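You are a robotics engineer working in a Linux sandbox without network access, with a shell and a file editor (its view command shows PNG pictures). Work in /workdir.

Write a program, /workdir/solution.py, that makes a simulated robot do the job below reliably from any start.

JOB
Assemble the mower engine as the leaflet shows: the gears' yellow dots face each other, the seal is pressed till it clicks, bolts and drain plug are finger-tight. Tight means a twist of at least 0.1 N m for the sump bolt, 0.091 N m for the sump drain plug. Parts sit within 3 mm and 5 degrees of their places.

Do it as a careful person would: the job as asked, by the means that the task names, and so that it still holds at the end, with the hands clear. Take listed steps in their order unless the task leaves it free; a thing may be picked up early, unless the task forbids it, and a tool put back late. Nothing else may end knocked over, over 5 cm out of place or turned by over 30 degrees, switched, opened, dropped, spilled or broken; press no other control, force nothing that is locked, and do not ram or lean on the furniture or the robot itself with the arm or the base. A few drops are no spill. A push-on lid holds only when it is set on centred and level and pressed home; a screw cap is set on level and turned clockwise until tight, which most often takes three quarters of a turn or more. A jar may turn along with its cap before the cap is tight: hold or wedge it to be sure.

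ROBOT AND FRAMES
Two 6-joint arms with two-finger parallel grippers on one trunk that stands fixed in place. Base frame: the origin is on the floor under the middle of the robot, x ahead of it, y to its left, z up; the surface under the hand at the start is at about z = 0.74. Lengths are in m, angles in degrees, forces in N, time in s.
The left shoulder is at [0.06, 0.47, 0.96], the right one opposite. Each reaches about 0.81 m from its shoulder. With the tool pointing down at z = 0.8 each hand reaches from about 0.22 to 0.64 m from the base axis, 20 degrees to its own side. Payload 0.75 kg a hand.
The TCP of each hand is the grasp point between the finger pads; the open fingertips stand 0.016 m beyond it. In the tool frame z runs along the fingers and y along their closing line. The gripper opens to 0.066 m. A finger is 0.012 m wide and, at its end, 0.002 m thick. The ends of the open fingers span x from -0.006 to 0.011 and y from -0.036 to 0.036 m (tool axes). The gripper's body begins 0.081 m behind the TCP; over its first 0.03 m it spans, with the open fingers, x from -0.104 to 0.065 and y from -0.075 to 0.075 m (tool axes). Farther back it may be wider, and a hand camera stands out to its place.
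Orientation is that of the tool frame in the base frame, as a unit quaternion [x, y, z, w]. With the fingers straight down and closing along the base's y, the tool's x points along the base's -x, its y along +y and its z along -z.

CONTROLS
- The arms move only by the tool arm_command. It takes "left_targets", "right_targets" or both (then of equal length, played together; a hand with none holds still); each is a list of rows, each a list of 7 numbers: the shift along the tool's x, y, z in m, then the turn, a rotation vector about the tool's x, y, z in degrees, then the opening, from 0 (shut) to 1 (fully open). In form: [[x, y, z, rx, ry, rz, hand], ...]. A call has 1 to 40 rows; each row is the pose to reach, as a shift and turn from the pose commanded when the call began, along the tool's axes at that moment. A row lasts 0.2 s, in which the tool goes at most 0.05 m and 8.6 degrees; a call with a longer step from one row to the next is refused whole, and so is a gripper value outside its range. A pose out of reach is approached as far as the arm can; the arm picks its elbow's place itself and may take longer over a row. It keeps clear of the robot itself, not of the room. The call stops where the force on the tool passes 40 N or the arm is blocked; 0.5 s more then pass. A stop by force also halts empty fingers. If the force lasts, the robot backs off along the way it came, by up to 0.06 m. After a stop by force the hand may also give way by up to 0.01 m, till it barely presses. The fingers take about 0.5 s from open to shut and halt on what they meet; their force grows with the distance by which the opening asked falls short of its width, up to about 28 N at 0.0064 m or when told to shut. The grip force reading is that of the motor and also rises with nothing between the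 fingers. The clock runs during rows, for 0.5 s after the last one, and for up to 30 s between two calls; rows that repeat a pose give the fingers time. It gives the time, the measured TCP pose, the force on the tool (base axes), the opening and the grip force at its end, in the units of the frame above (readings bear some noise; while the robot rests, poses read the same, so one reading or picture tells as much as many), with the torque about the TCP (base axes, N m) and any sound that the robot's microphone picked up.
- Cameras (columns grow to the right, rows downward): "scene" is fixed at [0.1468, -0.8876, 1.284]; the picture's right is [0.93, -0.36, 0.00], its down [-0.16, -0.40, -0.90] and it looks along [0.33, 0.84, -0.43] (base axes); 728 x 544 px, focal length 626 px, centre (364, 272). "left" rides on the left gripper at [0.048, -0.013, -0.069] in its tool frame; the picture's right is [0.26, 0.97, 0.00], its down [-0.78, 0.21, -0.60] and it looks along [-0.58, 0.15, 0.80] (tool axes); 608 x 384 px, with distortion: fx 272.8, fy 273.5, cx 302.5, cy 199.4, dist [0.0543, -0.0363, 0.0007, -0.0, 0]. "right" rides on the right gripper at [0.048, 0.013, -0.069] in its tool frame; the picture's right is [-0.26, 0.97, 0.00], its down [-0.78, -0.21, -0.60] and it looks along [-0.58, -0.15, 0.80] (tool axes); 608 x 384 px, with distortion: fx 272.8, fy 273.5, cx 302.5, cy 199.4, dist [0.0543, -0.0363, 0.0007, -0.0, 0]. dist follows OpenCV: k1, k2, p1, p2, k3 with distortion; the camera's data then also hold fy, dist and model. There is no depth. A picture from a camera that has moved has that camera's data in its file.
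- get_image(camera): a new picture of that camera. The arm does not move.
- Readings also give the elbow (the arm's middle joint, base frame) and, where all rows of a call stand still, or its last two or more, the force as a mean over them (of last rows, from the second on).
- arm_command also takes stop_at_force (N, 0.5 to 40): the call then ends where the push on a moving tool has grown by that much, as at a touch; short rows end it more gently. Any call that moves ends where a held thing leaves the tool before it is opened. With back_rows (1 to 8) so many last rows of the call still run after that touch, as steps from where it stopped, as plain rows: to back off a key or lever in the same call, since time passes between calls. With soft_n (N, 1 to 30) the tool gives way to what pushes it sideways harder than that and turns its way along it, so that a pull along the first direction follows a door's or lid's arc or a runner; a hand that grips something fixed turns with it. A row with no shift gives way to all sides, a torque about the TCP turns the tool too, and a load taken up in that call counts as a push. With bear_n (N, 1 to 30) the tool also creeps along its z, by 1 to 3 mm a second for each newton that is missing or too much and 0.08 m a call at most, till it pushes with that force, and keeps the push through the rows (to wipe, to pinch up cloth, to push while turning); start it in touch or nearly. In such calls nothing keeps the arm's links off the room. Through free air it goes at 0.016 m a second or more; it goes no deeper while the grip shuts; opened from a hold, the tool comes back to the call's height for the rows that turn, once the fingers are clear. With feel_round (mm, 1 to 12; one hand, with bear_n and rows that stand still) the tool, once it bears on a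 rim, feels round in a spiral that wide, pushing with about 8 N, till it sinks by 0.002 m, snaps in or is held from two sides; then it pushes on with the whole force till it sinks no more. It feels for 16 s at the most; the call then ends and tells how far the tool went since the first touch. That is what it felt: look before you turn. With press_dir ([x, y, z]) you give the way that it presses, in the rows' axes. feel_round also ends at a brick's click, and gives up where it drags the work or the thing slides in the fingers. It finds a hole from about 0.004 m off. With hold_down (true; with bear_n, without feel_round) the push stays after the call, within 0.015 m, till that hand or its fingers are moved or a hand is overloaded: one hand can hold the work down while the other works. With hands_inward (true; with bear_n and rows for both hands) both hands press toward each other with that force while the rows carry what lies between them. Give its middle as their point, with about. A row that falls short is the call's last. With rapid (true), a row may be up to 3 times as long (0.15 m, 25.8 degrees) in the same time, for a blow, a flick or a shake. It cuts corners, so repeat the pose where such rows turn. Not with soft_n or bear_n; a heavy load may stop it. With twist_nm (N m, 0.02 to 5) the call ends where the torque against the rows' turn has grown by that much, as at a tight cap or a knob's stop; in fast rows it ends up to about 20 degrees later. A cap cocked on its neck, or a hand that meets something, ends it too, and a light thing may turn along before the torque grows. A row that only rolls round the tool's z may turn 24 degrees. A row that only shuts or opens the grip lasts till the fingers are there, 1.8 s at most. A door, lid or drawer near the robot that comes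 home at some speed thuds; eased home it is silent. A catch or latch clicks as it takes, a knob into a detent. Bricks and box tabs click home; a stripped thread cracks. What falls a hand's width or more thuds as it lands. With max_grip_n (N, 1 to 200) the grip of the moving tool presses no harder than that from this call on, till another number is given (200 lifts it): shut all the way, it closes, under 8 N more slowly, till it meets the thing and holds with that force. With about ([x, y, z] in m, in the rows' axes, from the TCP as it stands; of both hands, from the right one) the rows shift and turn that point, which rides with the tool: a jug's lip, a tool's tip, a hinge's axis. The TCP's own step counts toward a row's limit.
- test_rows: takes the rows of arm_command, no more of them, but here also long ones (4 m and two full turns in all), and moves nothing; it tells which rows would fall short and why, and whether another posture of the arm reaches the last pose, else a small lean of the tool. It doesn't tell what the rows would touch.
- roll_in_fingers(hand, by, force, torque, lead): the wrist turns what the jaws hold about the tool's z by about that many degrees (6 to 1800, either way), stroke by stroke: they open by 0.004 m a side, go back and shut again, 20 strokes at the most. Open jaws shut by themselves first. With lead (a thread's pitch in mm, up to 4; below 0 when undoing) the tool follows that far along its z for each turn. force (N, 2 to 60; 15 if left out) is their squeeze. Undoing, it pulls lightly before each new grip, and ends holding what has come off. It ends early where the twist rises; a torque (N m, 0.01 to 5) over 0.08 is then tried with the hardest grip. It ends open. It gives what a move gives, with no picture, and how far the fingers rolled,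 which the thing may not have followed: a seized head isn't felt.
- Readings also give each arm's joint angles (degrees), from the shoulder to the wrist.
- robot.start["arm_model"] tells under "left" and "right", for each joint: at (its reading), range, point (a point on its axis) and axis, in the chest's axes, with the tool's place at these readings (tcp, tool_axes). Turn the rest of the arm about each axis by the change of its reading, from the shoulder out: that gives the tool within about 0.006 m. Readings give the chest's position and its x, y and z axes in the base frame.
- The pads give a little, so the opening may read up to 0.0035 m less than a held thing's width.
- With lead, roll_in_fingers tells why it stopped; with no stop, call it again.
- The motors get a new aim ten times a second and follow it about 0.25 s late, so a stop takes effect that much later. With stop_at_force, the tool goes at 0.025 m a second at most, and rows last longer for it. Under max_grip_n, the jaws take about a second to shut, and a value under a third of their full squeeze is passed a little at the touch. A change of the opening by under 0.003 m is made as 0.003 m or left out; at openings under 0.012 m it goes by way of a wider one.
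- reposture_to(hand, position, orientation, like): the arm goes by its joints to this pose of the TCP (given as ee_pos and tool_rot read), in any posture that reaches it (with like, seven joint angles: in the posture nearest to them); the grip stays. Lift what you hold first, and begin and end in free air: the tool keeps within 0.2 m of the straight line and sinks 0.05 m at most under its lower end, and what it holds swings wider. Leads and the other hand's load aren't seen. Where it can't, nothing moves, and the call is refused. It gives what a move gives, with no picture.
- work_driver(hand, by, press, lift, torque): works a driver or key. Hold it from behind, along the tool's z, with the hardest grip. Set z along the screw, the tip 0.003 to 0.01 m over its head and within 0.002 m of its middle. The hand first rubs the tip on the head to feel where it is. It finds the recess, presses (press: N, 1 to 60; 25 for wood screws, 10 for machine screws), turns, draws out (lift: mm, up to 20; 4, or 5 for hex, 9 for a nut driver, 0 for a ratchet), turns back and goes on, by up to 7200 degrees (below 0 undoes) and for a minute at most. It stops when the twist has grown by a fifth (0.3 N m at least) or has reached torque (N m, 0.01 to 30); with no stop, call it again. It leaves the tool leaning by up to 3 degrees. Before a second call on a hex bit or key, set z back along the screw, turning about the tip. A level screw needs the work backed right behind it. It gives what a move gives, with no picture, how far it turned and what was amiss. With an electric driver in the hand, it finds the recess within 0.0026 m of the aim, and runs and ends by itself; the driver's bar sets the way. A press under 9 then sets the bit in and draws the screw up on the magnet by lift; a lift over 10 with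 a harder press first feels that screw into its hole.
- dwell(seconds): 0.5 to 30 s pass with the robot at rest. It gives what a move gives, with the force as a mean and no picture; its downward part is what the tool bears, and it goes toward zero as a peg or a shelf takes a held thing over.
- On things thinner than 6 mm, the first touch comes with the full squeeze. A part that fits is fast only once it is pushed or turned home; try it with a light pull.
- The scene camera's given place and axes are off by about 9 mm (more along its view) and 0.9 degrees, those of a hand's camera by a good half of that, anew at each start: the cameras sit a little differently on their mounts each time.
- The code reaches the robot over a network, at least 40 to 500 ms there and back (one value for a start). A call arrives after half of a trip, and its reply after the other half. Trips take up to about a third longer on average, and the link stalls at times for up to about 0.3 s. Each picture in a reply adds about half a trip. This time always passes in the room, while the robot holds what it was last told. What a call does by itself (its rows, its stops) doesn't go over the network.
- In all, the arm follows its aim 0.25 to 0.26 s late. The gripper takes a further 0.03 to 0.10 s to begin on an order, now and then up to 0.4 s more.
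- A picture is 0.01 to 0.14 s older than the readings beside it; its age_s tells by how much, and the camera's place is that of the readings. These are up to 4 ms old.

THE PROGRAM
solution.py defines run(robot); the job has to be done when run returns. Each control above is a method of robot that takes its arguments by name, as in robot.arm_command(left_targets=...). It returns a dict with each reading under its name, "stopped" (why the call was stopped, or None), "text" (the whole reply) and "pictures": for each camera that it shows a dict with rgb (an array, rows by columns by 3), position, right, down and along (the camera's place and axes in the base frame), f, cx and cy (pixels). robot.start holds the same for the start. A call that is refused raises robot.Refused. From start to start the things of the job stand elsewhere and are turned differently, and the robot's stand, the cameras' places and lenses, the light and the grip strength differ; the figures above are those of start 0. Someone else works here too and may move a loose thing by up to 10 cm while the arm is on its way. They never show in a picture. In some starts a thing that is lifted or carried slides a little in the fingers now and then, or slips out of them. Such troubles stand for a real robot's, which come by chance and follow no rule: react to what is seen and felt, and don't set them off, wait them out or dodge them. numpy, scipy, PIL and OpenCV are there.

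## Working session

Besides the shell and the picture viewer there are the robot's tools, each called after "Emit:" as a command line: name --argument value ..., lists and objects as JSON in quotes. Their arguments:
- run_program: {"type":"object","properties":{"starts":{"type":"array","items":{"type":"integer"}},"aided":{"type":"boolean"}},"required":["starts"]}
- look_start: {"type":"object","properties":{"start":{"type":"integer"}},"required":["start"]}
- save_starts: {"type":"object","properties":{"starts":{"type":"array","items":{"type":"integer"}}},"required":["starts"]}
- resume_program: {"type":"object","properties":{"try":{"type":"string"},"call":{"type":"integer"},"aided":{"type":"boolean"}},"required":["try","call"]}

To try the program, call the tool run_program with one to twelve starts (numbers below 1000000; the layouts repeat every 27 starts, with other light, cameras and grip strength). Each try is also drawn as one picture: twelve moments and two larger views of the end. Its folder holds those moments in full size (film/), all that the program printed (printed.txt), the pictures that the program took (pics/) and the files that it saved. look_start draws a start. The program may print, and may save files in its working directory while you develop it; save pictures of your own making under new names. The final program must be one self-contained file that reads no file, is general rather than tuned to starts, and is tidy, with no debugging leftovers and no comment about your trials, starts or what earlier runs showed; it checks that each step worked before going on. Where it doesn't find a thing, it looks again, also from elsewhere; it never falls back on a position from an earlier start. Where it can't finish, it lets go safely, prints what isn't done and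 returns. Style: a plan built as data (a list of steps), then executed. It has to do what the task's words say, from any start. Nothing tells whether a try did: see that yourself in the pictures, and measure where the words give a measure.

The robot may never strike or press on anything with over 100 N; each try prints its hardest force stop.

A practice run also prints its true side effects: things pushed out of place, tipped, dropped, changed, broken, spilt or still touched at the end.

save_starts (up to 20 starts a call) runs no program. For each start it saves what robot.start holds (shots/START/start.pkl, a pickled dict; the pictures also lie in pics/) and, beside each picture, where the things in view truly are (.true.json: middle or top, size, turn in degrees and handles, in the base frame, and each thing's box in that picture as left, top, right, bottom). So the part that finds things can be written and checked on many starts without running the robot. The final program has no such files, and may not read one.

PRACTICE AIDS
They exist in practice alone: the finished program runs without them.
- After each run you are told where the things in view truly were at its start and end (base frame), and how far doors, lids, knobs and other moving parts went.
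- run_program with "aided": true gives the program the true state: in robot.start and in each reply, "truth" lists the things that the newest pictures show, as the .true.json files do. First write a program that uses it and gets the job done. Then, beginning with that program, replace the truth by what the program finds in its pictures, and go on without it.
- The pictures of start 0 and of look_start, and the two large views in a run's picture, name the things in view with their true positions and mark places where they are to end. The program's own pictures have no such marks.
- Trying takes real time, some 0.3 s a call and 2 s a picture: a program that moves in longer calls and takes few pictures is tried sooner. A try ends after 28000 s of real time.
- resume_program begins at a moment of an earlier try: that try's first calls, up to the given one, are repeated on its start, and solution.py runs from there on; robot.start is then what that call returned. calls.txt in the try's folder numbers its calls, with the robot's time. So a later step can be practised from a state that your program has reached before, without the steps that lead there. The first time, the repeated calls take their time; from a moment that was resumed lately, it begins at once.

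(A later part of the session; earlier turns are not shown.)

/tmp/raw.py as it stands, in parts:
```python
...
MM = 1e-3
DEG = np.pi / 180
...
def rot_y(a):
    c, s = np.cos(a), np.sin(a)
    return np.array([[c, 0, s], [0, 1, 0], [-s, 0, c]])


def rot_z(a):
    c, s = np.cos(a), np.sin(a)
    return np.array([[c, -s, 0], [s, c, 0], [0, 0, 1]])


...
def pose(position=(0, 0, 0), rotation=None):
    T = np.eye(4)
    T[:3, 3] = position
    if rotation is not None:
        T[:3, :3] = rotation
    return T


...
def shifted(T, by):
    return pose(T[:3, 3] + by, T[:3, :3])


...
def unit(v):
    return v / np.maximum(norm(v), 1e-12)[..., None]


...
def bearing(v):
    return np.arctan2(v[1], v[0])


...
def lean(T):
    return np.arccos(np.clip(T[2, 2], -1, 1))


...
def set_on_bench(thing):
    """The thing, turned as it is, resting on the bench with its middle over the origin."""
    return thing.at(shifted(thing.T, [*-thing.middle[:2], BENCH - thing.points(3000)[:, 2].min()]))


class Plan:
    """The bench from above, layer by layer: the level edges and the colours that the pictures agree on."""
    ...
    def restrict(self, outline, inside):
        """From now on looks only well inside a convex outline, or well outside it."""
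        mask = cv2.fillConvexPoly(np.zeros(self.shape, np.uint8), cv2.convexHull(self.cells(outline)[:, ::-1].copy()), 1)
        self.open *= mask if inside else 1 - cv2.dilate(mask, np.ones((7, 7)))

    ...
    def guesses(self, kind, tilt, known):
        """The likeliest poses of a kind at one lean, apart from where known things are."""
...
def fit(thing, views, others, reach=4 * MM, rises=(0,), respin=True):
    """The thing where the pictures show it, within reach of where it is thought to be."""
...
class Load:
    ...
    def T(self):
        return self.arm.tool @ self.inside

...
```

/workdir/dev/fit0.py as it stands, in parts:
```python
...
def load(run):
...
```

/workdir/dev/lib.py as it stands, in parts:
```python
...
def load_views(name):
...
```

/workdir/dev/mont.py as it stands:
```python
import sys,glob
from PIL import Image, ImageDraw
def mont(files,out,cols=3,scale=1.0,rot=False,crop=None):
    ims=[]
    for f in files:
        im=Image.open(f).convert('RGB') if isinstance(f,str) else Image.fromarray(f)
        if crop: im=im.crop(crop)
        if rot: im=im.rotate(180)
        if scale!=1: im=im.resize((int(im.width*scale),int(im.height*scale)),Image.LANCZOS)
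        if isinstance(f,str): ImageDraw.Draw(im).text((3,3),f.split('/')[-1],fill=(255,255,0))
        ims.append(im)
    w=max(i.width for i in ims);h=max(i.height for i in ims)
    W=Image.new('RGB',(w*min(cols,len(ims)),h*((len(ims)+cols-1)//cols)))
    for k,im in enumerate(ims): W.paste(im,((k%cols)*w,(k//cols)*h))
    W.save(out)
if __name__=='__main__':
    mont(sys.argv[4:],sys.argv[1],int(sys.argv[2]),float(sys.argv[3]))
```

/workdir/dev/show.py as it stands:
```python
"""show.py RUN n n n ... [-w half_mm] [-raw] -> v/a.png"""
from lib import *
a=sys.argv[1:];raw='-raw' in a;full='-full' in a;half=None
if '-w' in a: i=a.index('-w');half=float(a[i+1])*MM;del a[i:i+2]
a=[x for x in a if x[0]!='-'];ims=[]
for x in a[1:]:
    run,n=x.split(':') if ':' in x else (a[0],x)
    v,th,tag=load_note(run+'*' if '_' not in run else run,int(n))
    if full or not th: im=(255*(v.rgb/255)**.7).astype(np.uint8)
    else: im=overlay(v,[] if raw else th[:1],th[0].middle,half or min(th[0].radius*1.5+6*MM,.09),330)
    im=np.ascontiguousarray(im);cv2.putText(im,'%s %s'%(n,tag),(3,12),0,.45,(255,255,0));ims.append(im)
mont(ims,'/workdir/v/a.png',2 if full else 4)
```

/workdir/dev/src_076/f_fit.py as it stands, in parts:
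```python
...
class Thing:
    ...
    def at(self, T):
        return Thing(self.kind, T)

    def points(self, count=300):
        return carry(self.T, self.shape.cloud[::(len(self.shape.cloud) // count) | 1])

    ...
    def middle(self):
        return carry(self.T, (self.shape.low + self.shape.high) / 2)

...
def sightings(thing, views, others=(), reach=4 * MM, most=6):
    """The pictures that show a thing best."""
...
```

View /workdir/v/a1.png

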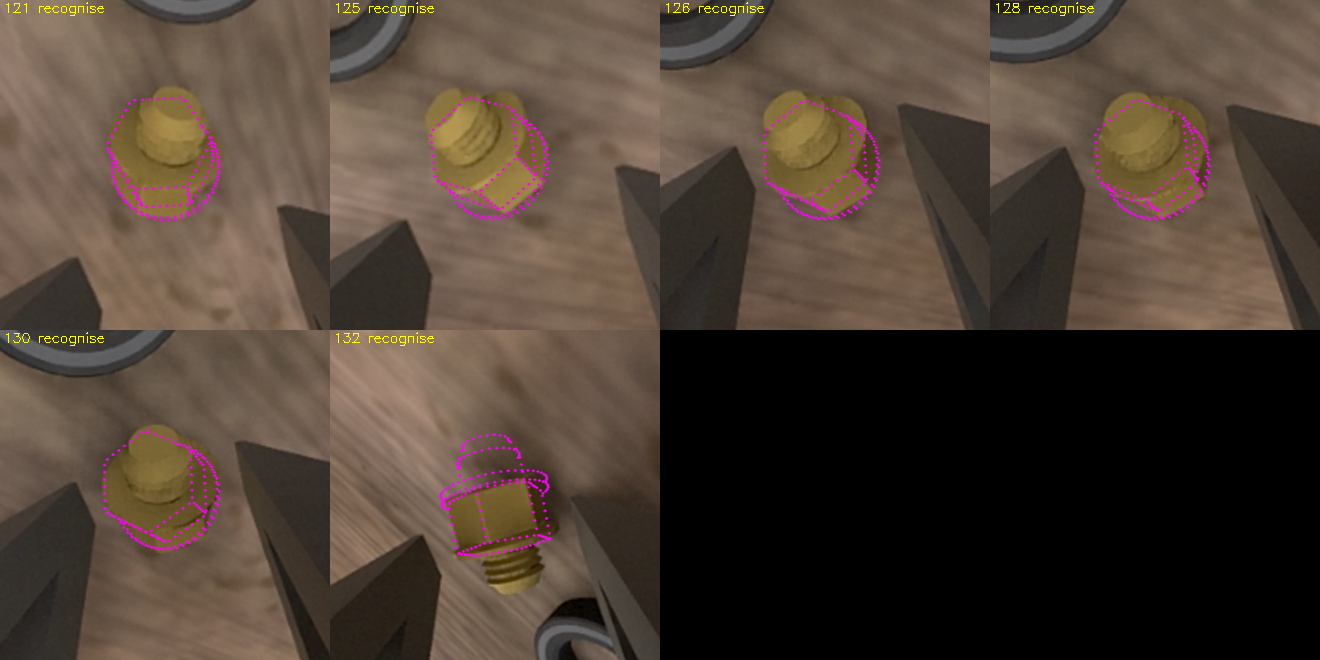

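View /workdir/v/a.png

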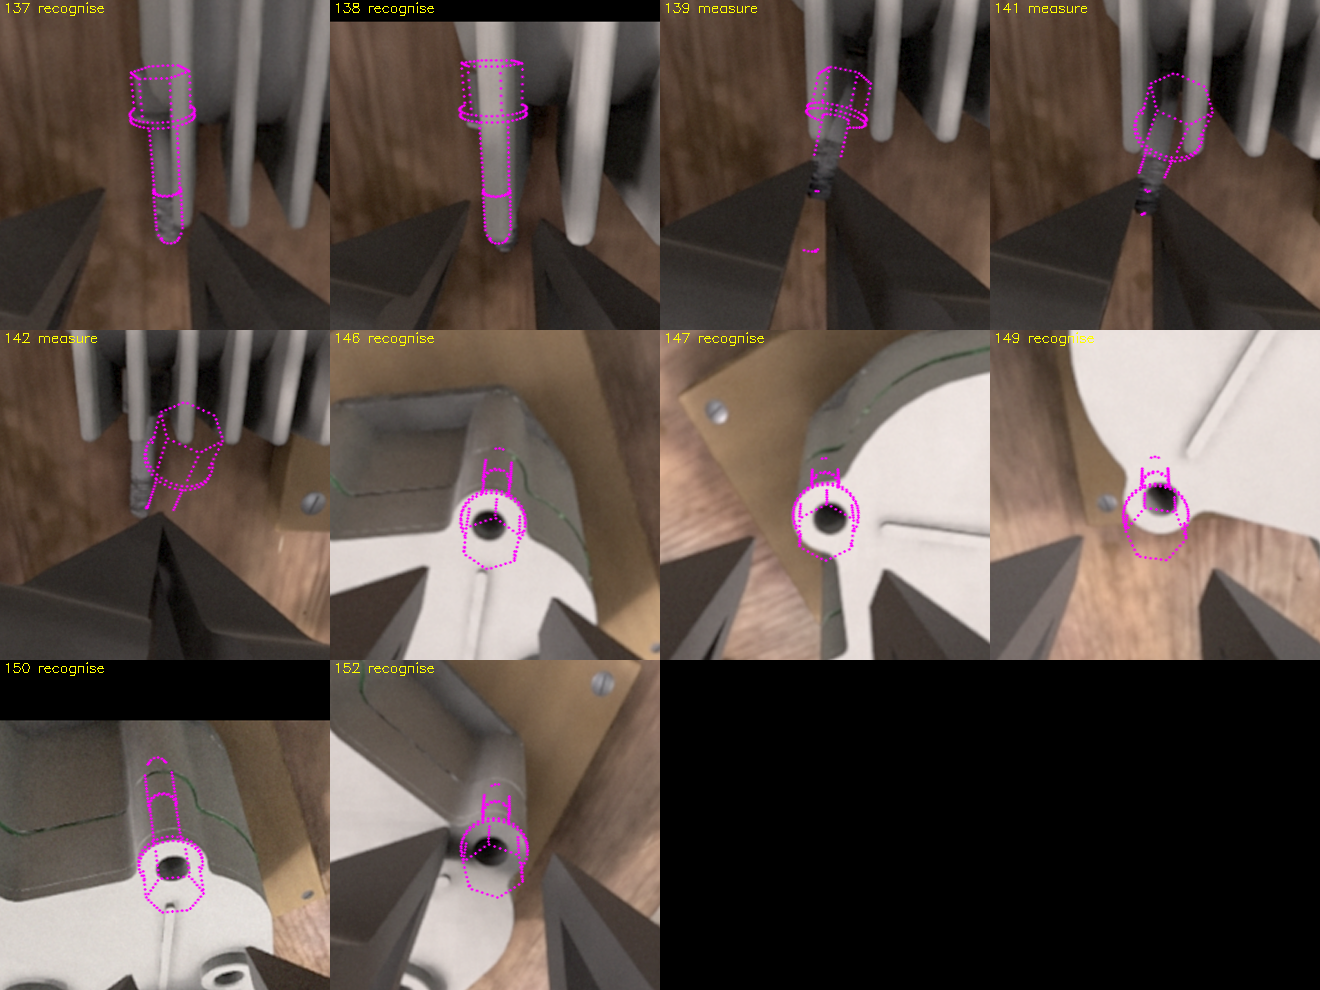

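```bash
cd /workdir/dev; sed -n 330,815p src/j_shop.py
```

```text
            T, shine = face_dot(seen, sightings(seen, views, others), others)
            if shine > 1.2 and abs(gap(seen.T, T)[5]) * LOOKS[step.kind].dot > 3:
                thing.T = T
        return proud

    # ------------------------------------------------------------------------ handling

    def close_on(self, thing, pick):
        """From right above, goes down to a thing and grips it."""
        arm, tool = pick.arm, thing.T @ pick.grip
        near = shifted(tool, UP * np.clip(thing.points()[:, 2].max() - carry(tool, PAD)[2] + 5 * MM, 8 * MM, 22 * MM))
        arm.glide(near)
        arm.settle(near, carry(near, PAD), slacks(1, 1.5, 1.5, 1.5), 5)
        if thing.kind in THIN:
            # A thin thing may need the fingertips right on the bench, but they must not drag there.
            arm.poise(tool, carry(tool, PAD), slacks(0.8, 1.2, 1, 1))
            arm.dip(arm.tool[2, 3] - tool[2, 3] + 0.7 * MM)
            note('touch', gap(arm.tool, tool) / SCALE, arm.force)  #dev
            arm.relax()
        else:
            arm.glide(tool, 0.03)
            arm.settle(tool, carry(tool, PAD), slacks(1, 0.7, 1.5, 1.5), 6)
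        note('at grip', gap(arm.tool, tool) / SCALE)  #dev
        if norm(carry(arm.tool, PAD) - carry(tool, PAD)) > 4 * MM:
            raise Trouble('the %s hand does not get down to the %s' % (arm.hand, thing.kind))
        self.recognise(arm, thing)
        if norm(carry(thing.T @ pick.grip, PAD) - carry(tool, PAD)) > 4 * MM:
            raise Trouble('the %s has moved under the fingers' % thing.kind)
        if thing.kind in GENTLE:
            arm.pinch(GENTLE[thing.kind])
        else:
            arm.grip(0.0)
        arm.burden = BURDENS.get(thing.kind, 0.0)
        self.load = Load(arm, thing, pick.hold, squared(pick.grip, pick.hold))
        note('shut', arm.width / MM, arm.reply[arm.hand + '_finger_force'], gap(inverse(pick.grip), self.load.inside) / SCALE)  #dev

    def grasp(self, thing, pick):
        arm, relief = pick.arm, self.relief(thing)
        widths = np.minimum(pick.hold.across * MM + np.array([12, 9, 6]) * MM, OPEN)
        _, opening = cheapest((awkwardness(arm, thing.T @ pick.grip[None], HOVER, relief, w)[0] - w / (8 * MM), w) for w in widths)
        self.travel(arm, shifted(thing.T @ pick.grip, UP * HOVER), opening)
        self.recognise(arm, thing)
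        self.close_on(thing, pick)

    def take(self, thing, pick):
        self.grasp(thing, pick)
        if pick.arm.strained:
            self.draw_in()
        else:
            pick.arm.lift(HOVER)
        self.load.check(self.others(thing))

    def let_go(self, rise):
        load, arm = self.load, self.load.arm
        arm.relax()
        load.thing.T, self.load, arm.burden = load.T, None, 0.0
        arm.grip(min(max(load.hold.across * MM, arm.width) + 5 * MM, OPEN))
        arm.lift(rise)

    def put_down(self, T):
        load, arm, relief = self.load, self.load.arm, self.relief(self.load.thing)
        self.travel(arm, shifted(load.tool_to_rest(T, relief), UP * HOVER))
        load.measure(self.others(load.thing))
        if load.gone:
            raise Trouble('the %s is not in the fingers' % load.thing.kind)
        tool = load.tool_to_rest(T, relief)
        arm.glide(shifted(tool, UP * 6 * MM))
        arm.settle(shifted(tool, UP * 6 * MM), T[:3, 3], slacks(1.5, 2, 1, 3), 3)
        arm.glide(shifted(tool, UP * -1 * MM), 0.02, free=False)
        note('down', gap(load.T, T) / SCALE)  #dev
        self.let_go(HOVER)
        load.thing.T = pose([*load.thing.T[:2, 3], T[2, 3]], T[:3, :3])

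    def lay_aside(self):
        """Sets the load down on a free place, or else where it came from."""
        load = self.load
        routes = (Tipping if load.hold == UPENDED else Routes)(self, step_of(load.thing), load.thing)
        for grip in () if load.thing.kind in BROAD else (load.grip, inverse(load.at_first)):
            _, spot = routes.stopover(load.arm, grip, load.hold)
            if spot is not None:
                return self.put_down(spot)
        self.put_down(load.origin)

    def easiest(self, thing):
        return easy_picks(self.arms, thing, self.relief(thing))[0]

    def shift(self, thing):
        """Moves a thing to a free place."""
        pick = self.easiest(thing)
        if not np.isfinite(pick.cost):
            raise Trouble('no hand gets at the %s' % thing.kind)
        self.take(thing, pick)
        self.lay_aside()
        self.recognise(self.busy, thing)

    def uncover(self, thing):
        """Lays aside what lies on a thing."""
        for other in self.loose:
            if rests_on(other, thing):
                self.shift(other)

    def turn_over(self, camshaft):
        """Tips the camshaft right side up, or else moves it to where that can be done."""
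        routes = Tipping(self, step_of(camshaft), camshaft)
        pick = routes.direct(camshaft.T, routes.relief)
        note('tipping', pick.cost, self.easiest(camshaft).cost)  #dev
        if pick.cost > CORNERED:
            self.shift(camshaft)
        else:
            self.grasp(camshaft, pick)
            arm, (poses, back) = pick.arm, routes.arc(self.load.T, 20)
            arm.burden = 0.0
            arm.follow(arm.readings(poses @ self.load.grip), free=False)
            note('tipped', gap(self.load.T, poses[-1]) / SCALE, arm.force, view=arm.look(), things=[camshaft.at(self.load.T)])  #dev
            camshaft.T, self.load = poses[-1], None
            arm.grip(26 * MM)
            arm.glide(shifted(arm.tool, back), 0.03)
            arm.lift(HOVER)
        self.seek(camshaft)

    def bring(self, routes, detour):
        """Carries the load over its place and returns its pose for letting go; or sets it down for a better grip."""
        load, arm = self.load, self.load.arm
        for _ in range(4):
            grip = load.grip
            cost, goal = routes.seating(arm, grip, load.hold)
            onward, spot = routes.stopover(arm, grip, load.hold) if cost > routes.least + detour else (np.inf, None)
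            if onward + detour < cost:
                self.put_down(spot)
                return self.recognise(arm, load.thing)
            if not np.isfinite(cost):
                break
            self.travel(arm, shifted(load.tool_for(goal), UP * routes.rise))
            load.check(self.others(load.thing))
            if norm(gap(grip, load.grip)[3:]) < 3 * DEG:
                return goal
        raise Trouble('the %s lies badly in the fingers' % load.thing.kind)

    def push(self, routes):
        """Makes one stroke with the bolt in the hand, and looks where the thing has got to; returns the stroke's way."""
        load, arm, thing = self.load, self.load.arm, routes.target
        _, start, way = routes.pushing(arm, load.grip)
        if start is None:
            raise Trouble('the bolt lies badly in the fingers')
        tool = load.tool_for(start)
        note('stroke of', _, start[:3, 3] / MM, way / MM, float(lean(start) / DEG), float(np.arccos(-tool[2, 2]) / DEG))  #dev
        for rise, speed, slack in ((routes.rise, 0.06, slacks(1, 2, 2, 3)), (0, 0.03, slacks(1.2, 0.8, 2, 3))):
            arm.glide(shifted(tool, UP * rise), speed)
            arm.settle(shifted(tool, UP * rise), start[:3, 3] + UP * rise, slack, 5)
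        note('behind', gap(load.T, start) / SCALE, arm.force, view=arm.look(), things=[thing, load.thing.at(load.T)])  #dev
        across = np.cross(UP, unit(way))
        if thing.kind in ('dowel', 'sleeve') and abs(start[:3, 2] @ across) > 0.5:
            # A thin round thing would glance off the tip, so the slanting shank goes behind it.
            tool = shifted(tool, across * ((thing.middle - carry(start, UP * 7 * MM)) @ across))
            arm.glide(tool, 0.02, free=False)
        arm.glide(shifted(tool, way), 0.02, free=False)
        note('raked', gap(load.T, shifted(start, way)) / SCALE, arm.force, view=arm.look(), things=[load.thing.at(load.T)])  #dev
        arm.lift(routes.rise)
        load.check(self.others(load.thing))
        trail = [shifted(thing.T, way * t + across * aside * MM) for t in np.linspace(0, 1, 25) for aside in range(-10, 11, 2)]
        thing.T = shifted(thing.T, way - unit(way) * 8 * MM)
        self.seek(thing, trail)
        return unit(way)

    def rake(self, thing):
        """Pushes a thing out of a corner with the tip of a bolt; says whether there was a way to."""
        bolts, last = [other for other in self.loose if other.kind == 'bolt' and other is not thing], np.zeros(3)
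        for detour in DETOUR * np.arange(1, 9):
            if not bolts or not self.strokes or thing.kind in BURDENS or self.easiest(thing).cost < TIGHT:
                break
            bolt = self.load.thing if self.load else min(bolts, key=lambda bolt: self.easiest(bolt).cost)
            routes = Raking(self, bolt, thing, last)
            pick = None if self.load else routes.best_pick(detour)
            note('rake with', routes.least, 'now', self.easiest(thing).cost, *((pick.arm.hand, pick.cost, pick.hold) if pick else ()))  #dev
            if (pick.cost if pick else routes.least) > HOPELESS:
                break
            if pick:
                self.take(bolt, pick)
            if self.bring(routes, detour) is not None:
                self.strokes -= 1
                last = self.push(routes)
        if self.load:
            self.lay_aside()
        return last.any()

    def dislodge(self, thing):
        """Rakes at a thing, or else clears a neighbour away, or else the thing itself; says whether any of it could be done."""
        if self.rake(thing):
            return True
        near = [other for other in self.loose if other.kind not in BROAD and 0 < norm(other.middle - thing.middle) < 0.12]
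        for other in [*near, thing]:
            if self.easiest(other).cost < (HOPELESS if other is thing else CORNERED):
                self.shift(other)
                return True
        return False

    def make_room(self):
        """Moves those parts to free places that the hands would hardly get at once the cover is on."""
        closed = [Thing(step.kind, self.place_of(step, step.seat)) for step in PLAN if step.kind in ('cover', 'bolt')]
        troubled = False

        def hemmed_in(thing):
            relief = Relief(closed + [other for other in self.others(thing) if other.kind not in BROAD])
            return thing.kind not in BROAD and easy_picks(self.arms, thing, relief)[0].cost > TIGHT

        for _ in range(2 * ATTEMPTS):
            try:
                self.free_hands()
                if troubled:
                    self.take_stock()
                costs, troubled = {thing: self.easiest(thing).cost for thing in filter(hemmed_in, self.loose)}, False
                note('hemmed in', *[(t.kind, t.middle / MM, c) for t, c in costs.items()]) if costs else 0  #dev
                if min(costs.values(), default=np.inf) < CORNERED:
                    self.shift(min(costs, key=costs.get))
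                elif not any(map(self.dislodge, sorted(costs, key=costs.get))):
                    return
            except Trouble as trouble:
                troubled = self.mishap(trouble)

    def fetch(self, step):
        """Brings a part for this step over its place; returns its pose for letting go."""
        parts = [thing for thing in self.loose if thing.kind == step.kind]
        for thing in parts:
            self.uncover(thing)
            for _ in range(3):
                if upside_down(thing):
                    self.turn_over(thing)
        cost, thing = cheapest((self.easiest(thing).cost, thing) for thing in parts)
        if cost > CORNERED and step.kind not in BROAD:
            self.dislodge(thing)
        for detour in DETOUR * np.array([1, 4, 8, 100]):
            options = [Routes(self, step, thing) for thing in parts]
            pick, routes = min(((routes.best_pick(detour), routes) for routes in options), key=lambda option: option[0].cost)
            note('pick', step.kind, pick.arm.hand, pick.cost, pick.hold, float(np.arccos(-(routes.thing.T @ pick.grip)[2, 2]) / DEG))  #dev
            if not np.isfinite(pick.cost):
                break
            self.take(routes.thing, pick)
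            goal, parts = self.bring(routes, detour), [routes.thing]
            if goal is not None:
                return goal
        raise Trouble('no hand can bring the %s to its place' % step.kind)

    # ------------------------------------------------------------------------ fitting

    def mount(self, step):
        if all(thing.kind != step.kind for thing in self.loose):
            # What is nowhere on the bench may be in its place.
            self.things.append(Thing(step.kind, self.place_of(step, step.seat)))
            return self.mounted.append(self.things[-1])
        goal = self.fetch(step)
        Insertion(self, step, goal).run()
        self.mounted.append(self.load.thing)
        self.let_go(max(HOVER, clearance(step, step.release)))

    def screw(self, step, thing, proud):
        """Turns a hexagon clockwise, stroke by stroke, till the wrist twice in a row feels it tight."""
        hold, seat, tip = HOLDS[step.kind][0], self.place_of(step, step.seat), np.array([0, 0, 11 * MM])
        opening = (hold.across + 7) * MM
        arm, home = self.stand_over(carry(seat, UP * (hold.floor + 5.5) * MM), tip, opening, HOVER + proud, thing, True)
        stroke = stroke_for(home)
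        arm.glide(spun(shifted(home, UP * (proud + 14 * MM)), -stroke / 2))
        tight = 0
        for count in range(int(10 * 360 * DEG / stroke)):
            tool = spun(shifted(home, UP * max(proud - THREAD * count * stroke / (360 * DEG), 0)), -stroke / 2)
            if count == 0 or not arm.sure:
                arm.glide(tool, 0.03)
            arm.settle(tool, carry(tool, tip), slacks(1.6, 1.5, 4, 4), 3)
            before = arm.q[5]  #dev
            tight = 0 if arm.roll(stroke, 0.0, twist_nm=0.15) else tight + 1
            gripped = 0.75 * hold.width < arm.width / MM < hold.across + 1
            note('stroke', count, (arm.q[5] - before) / DEG, arm.width / MM, gap(arm.tool, tool)[:3] / MM, arm.force) if tight or not gripped or count % 8 == 0 else 0  #dev
            if tight:
                arm.grip(opening)
            else:
                arm.roll(-stroke, opening)
            if tight == 2 or not gripped:
                break
        arm.glide(shifted(home, UP * HOVER))
        if tight < 2 or not gripped:
            raise Trouble('the %s does not get tight' % step.kind)

    def touch(self, point, proud, opening, rise, thing):
        """Sets the fingertips on a thing that is so much higher than a point; returns the arm and its pose at the point."""
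        arm, tool = self.stand_over(point, TIP, opening, rise, thing, slope=thing.T[:3, 2] * [1, 1, 0] * (opening > 0))
        # Of slanting fingertips only one corner bears.
        tool = tool @ pose([-5 * MM * np.tanh(np.arccos(min(-tool[2, 2], 1)) / (3 * DEG)), 0, 0])
        arm.settle(shifted(tool, UP * rise), point + UP * rise, slacks(1, 2, 1, 3), 4)
        arm.poise(shifted(tool, UP * proud), point + UP * proud, slacks(0.7, 1.5, 1, 3), (10 if thing.kind == 'seal' else 6) * MM)
        arm.dip(arm.tool[2, 3] - tool[2, 3] - proud + 2 * MM)
        note('touched', gap(tool, arm.tool) / SCALE, arm.force)  #dev
        return arm, tool

    def press(self, step, thing, proud):
        """Presses a part home with the fingertips, its high side first."""
        top = carry(self.place_of(step, step.seat), UP * thing.shape.high[2])
        proud += np.sin(lean(thing.T)) * PRESSING[step.kind] / 2 * MM
        rise = max(HOVER, proud + 14 * MM, clearance(step, step.seat + thing.shape.high[2] / MM))
        arm, home = self.touch(top, max(proud, 0), PRESSING[step.kind] * MM, rise, thing)
        arm.shove(shifted(home, -UP * 3 * MM), 32 if step.kind == 'seal' else 26 if step.finish else 14)
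        if step.finish and arm.tool[2, 3] > home[2, 3] + 2.5 * MM:
            # A part that is cocked comes free as it is turned to and fro under the fingers.
            for turn in np.array([25, -25, 0]) * DEG:
                arm.bear(turned(shifted(home, UP * (arm.tool[2, 3] - home[2, 3])), rot(home[:3, 2] * turn), carry(arm.tool, TIP)), -UP * 12)
                note('twisted', gap(home, arm.tool) / SCALE, arm.force)  #dev
            arm.mishaps.append(home)
        note('pressed', gap(home, arm.tool) / SCALE, arm.force)  #dev
        arm.relax()
        arm.glide(shifted(home, UP * rise))

    def coax(self, step, thing, proud):
        """Slides the gasket about under a fingertip, till an eye that rests on its dowel drops over it."""
        eyes, pins = (carry(T, feet(step.kind)) for T in (thing.T, self.place_of(step, step.seat)))
        k = max((0, 1), key=lambda k: (eyes[k, 2] > pins[k, 2] + proud / 2, -norm((eyes[k] - pins[k])[:2])))
        arm, tool = self.touch(eyes[k] + unit(eyes[1 - k] - eyes[k]) * 8.5 * MM + UP * thing.shape.high[2], 0.0, 0.0, HOVER, thing)
        way = (pins[k] - eyes[k]) * [1, 1, 0] - UP * 4 * MM
        ring = [way + level(turn) * min(0.6 + turn / 5, 2.5) * MM for turn in np.arange(0, 15, 0.6)]
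        slide = [way * t - UP * 4 * MM * (1 - t) for t in eased(8)]
        arm.follow(arm.readings([shifted(tool, by) for by in slide + ring]), free=False)
        note('coaxed', k, way / MM, gap(tool, arm.tool) / SCALE, arm.force)  #dev
        arm.glide(shifted(tool, way + UP * HOVER))

    def secure(self, step, thing):
        """Finishes a part that has been set in; says whether it is home, or has to be set in anew."""
        flush = FLUSH * (2.25 if step.kind == 'seal' else 1.75 if step.kind in (*THREADED, 'gasket') else 1.25)
        proud, remedy = self.gauge(step, thing), step.finish or REMEDIES.get(step.kind)

        def silent():
            return step.kind == 'seal' and not any(arm.clicks for arm in self.arms)

        for count in range(5 if step.kind == 'gasket' else 2):
            if remedy and (proud > flush or silent() or (step.finish and not count)):
                getattr(self, remedy)(step, thing, proud)
                proud = self.gauge(step, thing)
        seat = self.place_of(step, step.seat)
        spin = bearing((inverse(seat) @ thing.T)[:, 0])
        if proud < flush and not silent() and (abs(spin) < 3 * DEG or step.kind not in KEYED):
            thing.T = spun(seat, spin)
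            return True
        if step.finish:
            raise Trouble('the %s does not go home' % step.kind)
        return False

    # ------------------------------------------------------------------------ the job

    def free_hands(self):
        """Sets down what a hand may still hold; returns the load that it has lost."""
        if self.load:
            self.load.measure(self.others(self.load.thing))
            if not self.load.gone:
                self.lay_aside()
        lost, self.load = self.load, None
        for arm in self.arms:
            arm.burden = 0.0
        return lost

    def mishap(self, trouble):
        """Notes where something went wrong, so that the next try goes another way."""
        note('TROUBLE', trouble)  #dev
        print('Trouble: %s.' % trouble)
        self.busy.mishaps.append(self.busy.tool)
        return True

    def carry_out(self, number, step):
        troubled = False
        if step.kind == 'gasket':
            self.make_room()
        for arm in self.arms:
            arm.clicks, arm.mishaps = 0, []
        for _ in range(ATTEMPTS):
            try:
                lost = self.free_hands()
                if lost and norm((lost.T - self.place_of(step, 0))[:2, 3]) < 15 * MM:
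                    # It may have dropped into its place.
                    lost.thing.T = lost.T
                    self.mounted.append(lost.thing)
                if len(self.mounted) == number:
                    if troubled:
                        self.take_stock()
                    self.mount(step)
                if self.secure(step, self.mounted[number]):
                    return
                note('AGAIN')  #dev
                self.mounted.pop()
                troubled = False
            except (Trouble, self.robot.Refused, np.linalg.LinAlgError) as trouble:
                troubled = self.mishap(trouble)
        raise Trouble('the %s could not be fitted' % step.kind)


class Insertion:
    """Leads the load down its axis to the pose for letting go."""

    def __init__(self, shop, step, goal):
        self.load, self.arm, self.others = shop.load, shop.load.arm, shop.others(shop.load.thing)
        self.step, self.goal, self.feet = step, goal, feet(step.kind)
        self.slack = slacks(0.5, 1.2, *((0.5, 0.25) if step.kind in BROAD else (1, 1 if step.kind in KEYED else 4)))

    def part_at(self, height):
        return shifted(self.goal, UP * (height - self.step.release) * MM)

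    def tool_at(self, height):
        return self.load.tool_for(self.part_at(height))

    @property
    def height(self):
        return (carry(self.load.T, self.feet)[:, 2].max() - self.goal[2, 3]) / MM + self.step.release

    @property
    def astray(self):
        return norm((carry(self.load.T, self.feet) - carry(self.goal, self.feet))[:, :2]).max()

    def lower(self, mouth, aside):
        """Aims at a mouth, or so much beside it, and dips the part in."""
        part = spun(shifted(self.part_at(mouth), aside), aside[0] / (60 * MM) * (mouth == DOWEL_END))
        self.arm.poise(self.load.tool_for(part), carry(part, self.feet.mean(0)), self.slack)
        note('over mouth', gap(self.load.T, part) / SCALE)  #dev
        self.arm.dip((self.height - max(mouth - 8, self.step.release - 2.5)) * MM)
        note('dipped', self.height - mouth, gap(self.load.T, self.part_at(self.height)) / SCALE, self.arm.force)  #dev

    def enters(self, mouth, attempt):
        """Tries a mouth, each time a little elsewhere; says whether the part is in it."""
        arm, step = self.arm, self.step
        if attempt:
            arm.glide(shifted(arm.tool, UP * max(mouth + 5 - self.height, 1) * MM), 0.03)
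            if step.kind in SLIM:
                self.load.check(self.others)
        if self.height > mouth + 2 or attempt:
            self.lower(mouth, level(attempt * 137.5 * DEG) * np.sqrt(max(attempt - 1, 0)) * 0.6 * MM)
        inside = max(mouth - 4, step.release + 2)
        if step.kind not in SLIM:
            arm.shove(self.tool_at(inside - 0.5), step.force)
            self.load.measure(self.others)
            return self.height < inside and self.astray < 6 * MM
        # Pushed hard against the rim, a slim part would keel over in the fingers.
        for depth, force in ((0.2 * (1 - attempt), 8), (1.5, step.force)):
            if self.height < mouth - depth:
                arm.shove(self.tool_at(inside - 0.5), min(force, step.force), 2.5 * MM)
        return self.height < inside and self.astray < 4 * MM and (step.kind != 'plug' or self.caught())

    def caught(self):
        """The plug has nothing to guide it, so it gets its first turn here; then it has to withstand a light pull."""
        arm, part = self.arm, self.part_at(self.height - 2.5)
        arm.follow(arm.readings([self.load.tool_for(spun(part, -FIRST_TURN * t)) for t in eased(10)]), free=False)
        before = self.height
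        arm.glide(shifted(arm.tool, UP * 6 * MM), 0.02, free=False)
        note('pulled', self.height - before, self.arm.force)  #dev
        return self.height < before + 2

    def run(self):
        arm, step = self.arm, self.step
        if step.kind == 'gasket':
            # It would buckle if it were pushed or pulled on its dowels in the grip.
            arm.glide(self.tool_at(step.mouths[0] + 8))
            self.load.check(self.others)
            return self.lower(step.mouths[0], np.zeros(3))
        for mouth in step.mouths:
            if not any(self.enters(mouth, attempt) or self.load.lost for attempt in range(10)):
                raise Trouble('the %s does not go in' % step.kind)
            if self.load.lost:
                return
        if self.height > step.release + 1.5 and step.kind != 'plug':
            arm.glide(self.tool_at(step.release - 3 * (step.release == step.seat)), 0.03, free=False)
            if step.release > CRANK_STEP:
                arm.settle(self.tool_at(step.release), self.goal[:3, 3], self.slack, 4)
            arm.shove(self.tool_at(step.release + 1.5), step.force)
        if step.kind == 'dowel':
            # It keeps the lean that it is left with.
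            arm.settle(self.tool_at(self.height), carry(self.tool_at(self.height), PAD), slacks(0.6, 3, 3, 5), 4)
        note('seated', self.height - step.release, gap(self.load.T, self.part_at(self.height)) / SCALE, arm.force)  #dev


def run(robot):
    shop, done = Shop(robot), 0
    try:
        shop.get_ready()
        for number, step in enumerate(PLAN):
            shop.carry_out(number, step)
            done += 1
            print('The %s is fitted.' % step.kind)
    except Exception as trouble:
        print('Stopped, as %s. Not done: %s.' % (trouble, ', '.join(step.kind for step in PLAN[done:])))
    for tidy in (shop.free_hands, lambda: shop.park(shop.arms)):
        try:
            tidy()
        except (Trouble, robot.Refused) as trouble:
            print('The hands may not be clear, as %s.' % trouble)
```

```bash
cd /workdir/dev; export OMP_NUM_THREADS=1; python show.py 076_start700034 -raw -w 50 121 122 123 124 125 127 129 131 132; grep -n "plug" src/*.py | cut -c1-220; grep -n "plug" ../runs/076_start700034/log.txt | head -8 | cut -c1-200
```

```text
src/e_shapes.py:268:        'plug': Shape(12).lathe([(0, 0), (4.5, 0), (6, 3), (6, 8.6), (10.3, 8.6), (10.3, 10.2), (0, 10.2)])
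src/g_find.py:25:    'plug': Looks(YELLOW, 6, (0, 104, 55), 0.58),
src/g_find.py:33:KEYED, THREADED, BROAD = ('timing gear', 'camshaft', 'gasket', 'cover'), ('bolt', 'plug'), ('gasket', 'cover')
src/g_find.py:34:SLIM, THIN = ('sleeve', 'dowel', 'bolt', 'plug'), ('washer', 'gasket')
src/h_room.py:83:    'plug': [Hold(16, 11.2, 18.5, ANY_PITCH)],
src/h_room.py:172:    return 2.0 * off_flats ** 2 if kind == 'plug' else 0.5 * off_flats ** 2 + 5.0 * end_on
src/i_plan.py:20:    Step('plug', PLUG_AT, [103.8], 104.3, 95.2, finish='screw'),
src/i_plan.py:99:        if self.kind == 'plug':
src/j_shop.py:767:        return self.height < inside and self.astray < 4 * MM and (step.kind != 'plug' or self.caught())
src/j_shop.py:770:        """The plug has nothing to guide it, so it gets its first turn here; then it has to withstand a light pull."""
src/j_shop.py:790:        if self.height > step.release + 1.5 and step.kind != 'plug':
1:  76   145 ready 22 (plug 0.71)
462:1209  2237 ===== 14 plug real 2352 cpu 185
463:1209  2237 pick plug right 7.01 H(11.2,0,0) 16.30
464:1212  2246 recognise plug [-2.2 0.1 0.0 0.3 2.7 -8.6] 0.58 #121
465:1212  2246 TROUBLE the plug is not where it was
466:1285  2388 stock plug [0.6 -0.4 0.7] 0.70
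467:1285  2388 found (plug [644.4 -409.9 747.3] 56.54 0.70)
468:1285  2388 pick plug right 7.32 H(11.2,0,0) 15.84
```

View /workdir/v/a.png

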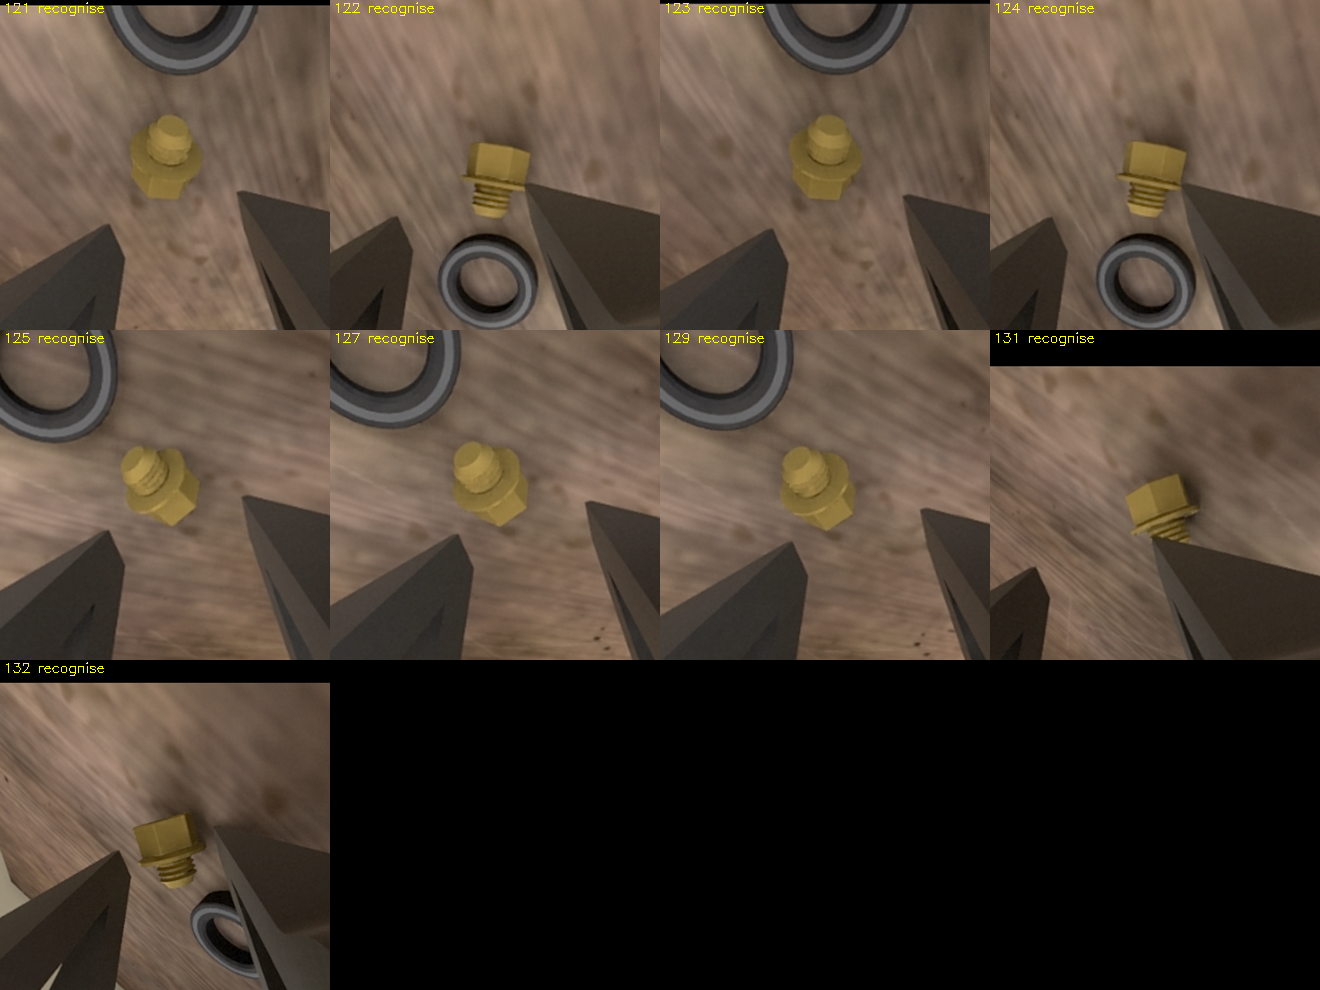

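```bash
cd /workdir/dev; export OMP_NUM_THREADS=1; cat > t_plug.py <<'EOF'
from lib import *
import pickle
run='../runs/076_start700034/'
views=load_views('runs/076_start700034/survey2.pkl')
things,bench=pickle.load(open(run+'known2.pkl','rb'))
plug=[t for t in things if t.kind=='plug'][0]
others=[t for t in things if t is not plug]
print(plug.middle, plug.score, lean(plug.T)/DEG)
plan=Plan(views, plug.middle[:2]-0.12,(0.24,0.24))
plan.restrict(bench + unit(bench - bench.mean(0)) * 12 * MM, inside=True)
for leaflet in (t for t in others if t.kind=='leaflet'): plan.restrict(leaflet.points(20000), inside=False)
for tilt in (0,104,55):
    for g in itertools.islice(plan.guesses('plug',tilt*DEG,others),3):
        f=fit(g,views,others)
        print(tilt, g.middle/MM, bearing(g.T[:,2])/DEG,'->', f.middle/MM, round(lean(f.T)/DEG), round(bearing(f.T[:,2])/DEG), round(f.score,2), f.parts)
best=[]
for turn in range(0,360,20):
    g=set_on_bench(Thing('plug',pose(rotation=rot_z(turn*DEG)@rot_y(104*DEG))))
    g=g.at(shifted(g.T,[*plug.middle[:2],0]))
    f=fit(g,views,others,8*MM)
    best.append(f)
    print(turn, f.middle/MM, round(lean(f.T)/DEG), round(bearing(f.T[:,2])/DEG), round(f.score,2))
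b=max(best,key=lambda f:f.score)
print(len(sightings(b,views,others)))
EOF
python t_plug.py; cat src/f_fit.py
```

```text
# ---------------------------------------------------------------------------- fitting shapes to pictures

class Thing:
    def __init__(self, kind, T, score=0.0):
        self.kind, self.shape, self.T, self.score = kind, SHAPES[kind], T, score

    def at(self, T):
        return Thing(self.kind, T)

    def points(self, count=300):
        return carry(self.T, self.shape.cloud[::(len(self.shape.cloud) // count) | 1])

    def holds(self, points):
        return self.shape.holds(carry(inverse(self.T), points) / MM)

    def surrounds(self, point):
        """Whether a point lies in the middle of a small thing or in a bore."""
        point = np.r_[point[:2], self.middle[2]] if self.kind in ('gasket', *SLIM) else point
        if self.radius > 70 * MM:
            return self.kind != 'rack' and self.holds(point + np.c_[circle(7 * MM, count=8), np.zeros(8)]).sum() > 4
        half = np.maximum((self.shape.high - self.shape.low) * [0.35, 0.35, 0.5], [7 * MM, 7 * MM, 0])
        return (np.abs((point - self.middle) @ self.T[:3, :3]) < half).all()

    @property
    def middle(self):
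        return carry(self.T, (self.shape.low + self.shape.high) / 2)

    @property
    def radius(self):
        return norm(self.shape.high - self.shape.low) / 2

    def blocks(self, points, eye):
        back = inverse(self.T)
        return self.shape.blocks(carry(back, points), carry(back, eye))


def visible(points, view, others):
    seen = view.sees(view.project(points), 4) & ((points - view.eye) @ view.T[:3, 2] > 0.02)
    if seen.any():
        middle = points[seen].mean(0)
        way, spread = middle - view.eye, norm(points[seen] - middle).max()
        for other in others:
            nearest = view.eye + way * np.clip((other.middle - view.eye) @ way / (way @ way), 0, 1)
            if seen.any() and norm(nearest - other.middle) < other.radius + spread:
                seen[seen] = ~other.blocks(points[seen] + 1.2 * MM * unit(view.eye - points[seen]), view.eye)
    return seen


class Sighting:
    """The edges of a thing that one picture should show, and the picture's contrast around them.

    The gasket has the same edges as the rim that it lies on, so only its colour counts.
    """

    BLEND = np.array([[0.33, 0.4, 0.27], [0.8, -0.8, 0], [0.3, 0.3, -0.6]], np.float32)
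    GREENNESS = np.array([[-0.6, 1, -0.4]] * 3, np.float32) * 0.7

    def __init__(self, thing, view, others, reach):
        edges, blend = (thing.shape.silhouette, self.GREENNESS) if thing.kind == 'gasket' else (thing.shape.outline, self.BLEND)
        points, along = edges(carry(inverse(thing.T), view.eye))
        seen = visible(carry(thing.T, points), view, others)
        self.view, self.points, self.along, self.count = view, points[seen], along[seen], seen.sum()
        self.pixel = (thing.middle - view.eye) @ view.T[:3, 2] / view.focal[0]
        if self.count:
            uv, pad = view.project(carry(thing.T, self.points)), min(reach / abs(self.pixel), 150) + 8
            self.corner = np.maximum(uv.min(0) - pad, 0).astype(int)
            right, bottom = (uv.max(0) + pad).astype(int)
            self.image = np.sqrt(view.rgb[self.corner[1]:bottom, self.corner[0]:right] + np.float32(6)) @ blend.T

    def lay(self, T):
        """The edges' pixels, their normals, and how the pixels follow a nudge of the thing."""
        points = carry(T, self.points)
        uv = self.view.project(points)
        slope = np.stack([self.view.project(points + 1e-5 * e) - uv for e in np.eye(3)], -1) * 1e5
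        along = unit(np.einsum('nij,nj->ni', slope, self.along @ T[:3, :3].T))
        follow = np.concatenate([slope, np.cross((points - T[:3, 3])[:, None], slope)], 2)
        return uv - self.corner, along[:, ::-1] * [1, -1], follow

    def blur(self, sigma):
        smooth = cv2.GaussianBlur(self.image, (0, 0), sigma)
        du, dv = (cv2.Sobel(smooth, cv2.CV_32F, 1 - k, k, scale=np.hypot(sigma, 1) / 8) for k in (0, 1))
        self.tensor = np.stack([(du * du).sum(2), (du * dv).sum(2), (dv * dv).sum(2)], -1)

    def answer(self, uv, normal):
        """From 0 to 1, how well the picture shows an edge with this normal at each pixel."""
        a, b, c = np.moveaxis(sample(self.tensor, uv), -1, 0)
        across = np.maximum(a * normal[..., 0] ** 2 + 2 * b * normal[..., 0] * normal[..., 1] + c * normal[..., 1] ** 2, 0)
        return across / (across + 4 * np.maximum(a + c - across, 0) + 0.04)

    def nearest_edges(self, uv, normal, reach):
        """How far along its normal each edge lies from one in the picture, and how clear that one is."""
        steps = np.arange(-reach - 1.5, reach + 1.6, 0.5)
        line = uv[:, None] + normal[:, None] * steps[:, None]
        profile = sum(sample(self.image, line + normal[:, None, ::-1] * [k, -k]) for k in (-0.8, 0, 0.8)) / 3
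        strength, steps = norm(profile[:, 3:] - profile[:, :-3]), steps[:-3] + 0.75
        left, here, right = strength[:, :-2], strength[:, 1:-1], strength[:, 2:]
        clear = here ** 2 / (here ** 2 + 0.25) * (here >= left) * (here >= right)
        best = np.arange(len(uv)), (clear * np.sqrt(here) * np.exp(-(steps[1:-1] / reach) ** 2 * 1.5)).argmax(1)
        between = (right - left)[best] / np.maximum((2 * here - left - right)[best], 1e-6) / 4
        return steps[1:-1][best[1]] + np.clip(between, -0.25, 0.25), clear[best]


def sightings(thing, views, others=(), reach=4 * MM, most=6):
    """The pictures that show a thing best."""
    def merit(view):
        return unit(view.eye - thing.middle)[2] - 4 * norm(view.eye - thing.middle)

    found, others = [], [o for o in others if o is not thing]
    for view in sorted(views, key=merit, reverse=True):
        if len(found) < most and visible(thing.points(24), view, ()).any():
            sighting = Sighting(thing, view, others, reach)
            found += [sighting] if sighting.count > 7 else []
    return found


def search(poses, sights, steps=np.zeros((1, 6)), grain=0.0):
    """Of these poses with each of these nudges, the one whose edges fall best on those in the pictures, and its score."""
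    total, count = np.zeros((len(poses), len(steps))), 1e-9
    for s in sights:
        s.blur(max(0.6, 0.6 * grain / s.pixel))
        for scores, T in zip(total, poses):
            uv, normal, follow = (a[::1 + s.count // 150] for a in s.lay(T))
            scores += s.answer(uv + (follow @ steps.T).transpose(2, 0, 1), normal).mean(1) * min(s.count, 60)
        count += min(s.count, 60)
    i, j = np.unravel_index(total.argmax(), total.shape)
    return nudged(poses[i], steps[j]), total[i, j] / count


def refine(T, sights, freedom, reaches=(3, 2, 1.5, 1.5)):
    """Draws a pose onto the pictures' edges. The rows of freedom are the nudges that are likely."""
    start, amount = T, np.zeros(len(freedom))
    for reach in reaches:
        rows, misses, weights = [np.zeros((0, len(freedom)))], [[]], [[]]
        for s in sights:
            uv, normal, follow = s.lay(T)
            miss, clear = s.nearest_edges(uv, normal, reach)
            rows.append(np.einsum('ni,nij->nj', normal, follow) @ freedom.T)
            misses.append(miss)
            weights.append(clear * min(1.0, (60 / s.count) ** 0.5))
        J, miss, clear = np.vstack(rows), np.concatenate(misses), np.concatenate(weights)
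        step = np.zeros(len(freedom))
        for _ in range(4):
            w = 2 * clear / (1 + ((miss - J @ step) / (0.35 * reach)) ** 2) ** 1.5
            step = np.linalg.solve((J.T * w) @ J + np.eye(len(step)), (J.T * w) @ miss - amount)
        amount += step
        T = nudged(start, amount @ freedom)
    return T


def freedom(shift=(0, 0, 0), turn=(0, 0, 0), axes=np.eye(3), lever=(0, 0, 0)):
    """Likely shifts (mm) and turns (degrees) along and about these axes, which meet a lever short of the origin."""
    rows = np.kron(np.eye(2), axes.T) * np.r_[np.multiply(shift, MM), np.multiply(turn, DEG)][:, None]
    rows[:, :3] += np.cross(rows[:, 3:], lever)
    return rows[rows.any(1)]


def lattice(reach, grain, rises=(0,)):
    """Level shifts within reach, at each of these rises."""
    steps = np.arange(-round(reach / grain), round(reach / grain) + 1) * grain
    return np.array([(x, y, z, 0, 0, 0) for x in steps for y in steps for z in rises if np.hypot(x, y) <= reach * 1.1])


class Fingertips:
    """The edges of the open fingers that stand out in their own camera's pictures."""

    def __init__(self, view):
        ends = np.array([corners[[[0, 1], [2, 5], [3, 7]]] for corners in finger_corners(view.width)]).reshape(-1, 2, 3)
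        along = np.repeat(ends[:, 1] - ends[:, 0], 20, 0)
        self.edges = np.repeat(ends[:, 0], 20, 0) + along * np.tile(np.linspace(0.05, 0.8, 20), 6)[:, None], unit(along)
        self.kind, self.T, self.middle, self.shape = 'fingers', view.tool, view.tool[:3, 3], self

    def outline(self, eye):
        return self.edges


def find_fingertips(arm, views):
    """Places the fingers in front of their camera; they are what stays sharp in the mean of its pictures."""
    own = [v for v in views if v.arm is arm]
    mean = copy.copy(own[-1])
    mean.rgb, mean.hidden = sum(v.rgb.astype(np.float32) for v in own) / len(own), None
    sights = [Sighting(Fingertips(mean), mean, (), 6 * MM)]
    T, _ = search([mean.tool], sights, lattice(3.5 * MM, 0.5 * MM, np.arange(-3, 3.1, 0.5) * MM), 0.5 * MM)
    T = refine(T, sights, freedom((2, 2, 2), (0, 0, 0.1), T[:3, :3]))
    arm.tips = arm.tips @ inverse(mean.tool) @ T
    for v in own:
        arm.place(v)Traceback (most recent call last):
  File "/workdir/dev/t_plug.py", line 4, in <module>
    views=load_views('runs/076_start700034/survey2.pkl')
  File "/workdir/dev/lib.py", line 16, in load_views
    D = pickle.load(open(name, 'rb'))
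                    ~~~~^^^^^^^^^^^^
FileNotFoundError: [Errno 2] No such file or directory: 'runs/076_start700034/survey2.pkl'
```

```bash
cd /workdir/dev; export OMP_NUM_THREADS=1; sed -i "s#load_views('runs/076_start700034/survey2.pkl')#load_views(run+'survey2.pkl')#" t_plug.py; sed -n 10,40p lib.py; python t_plug.py
```

```text
def dump_views(views, arms, name, **more):
    out = []
    for v in views:
        d = dict(v.__dict__); d['arm'] = v.arm.hand; out.append({k: x for k, x in d.items() if not k.startswith('_')})
    pickle.dump(dict(views=out, arms={a.hand: dict(errors=a.errors, mount=a.mount, **({'tips': a.tips, 'wood': a.wood})) for a in arms}, **more), open(name, 'wb'))
def load_views(name):
    D = pickle.load(open(name, 'rb'))
    R = FakeRobot(pickle.load(open('/workdir/shots/0/start.pkl', 'rb')))
    A = {h: Arm(R, h) for h in ('left', 'right')}
    for h, a in A.items(): a.__dict__.update(D['arms'][h])
    V = []
    for d in D['views']:
        v = View.__new__(View); v.__dict__.update(d); v.arm = A[d['arm']]; V.append(v)
    for a in A.values():
        if a.wood is None and any(v.arm is a for v in V): a.wood = wood_colour([v for v in V if v.arm is a])
    return A, V, D
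def overlay(v, things, p, half, n=300, gamma=.7, others=()):
    """crop around p with the things' visible edges drawn"""
    uv0=v.project(np.array(p,float));r=half/((p-v.eye)@v.T[:3,2])*v.focal[0];k=n/(2*r)
    M=np.array([[k,0,n/2-k*uv0[0]],[0,k,n/2-k*uv0[1]]]);im=cv2.warpAffine(v.rgb,M,(n,n),flags=cv2.INTER_CUBIC)
    im=(255*(im/255)**gamma).astype(np.uint8)
    for t in things:
        s=Sighting(t,v,[o for o in list(things)+list(others) if o is not t],0)
        for u in v.project(carry(t.T,s.points))@M[:,:2].T+M[:,2]:
            if abs(u).max()<5000: cv2.circle(im,tuple(int(x) for x in np.round(u*8)),6,(255,0,255),-1,cv2.LINE_AA,3)
    return im

NAMES={'timing gear':'timing gear','camshaft':'camshaft','governor gear':'governor gear','governor sleeve':'sleeve','thrust washer':'washer','ball bearing':'bearing','dowel pin':'dowel','sump gasket':'gasket','sump cover':'cover','drive pulley':'pulley','oil seal':'seal','sump drain plug':'plug','sump bolt':'bolt'}
def all_truth(n):
    import json
    out=[]Traceback (most recent call last):
  File "/workdir/dev/t_plug.py", line 6, in <module>
    plug=[t for t in things if t.kind=='plug'][0]
                               ^^^^^^
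AttributeError: 'tuple' object has no attribute 'kind'
```

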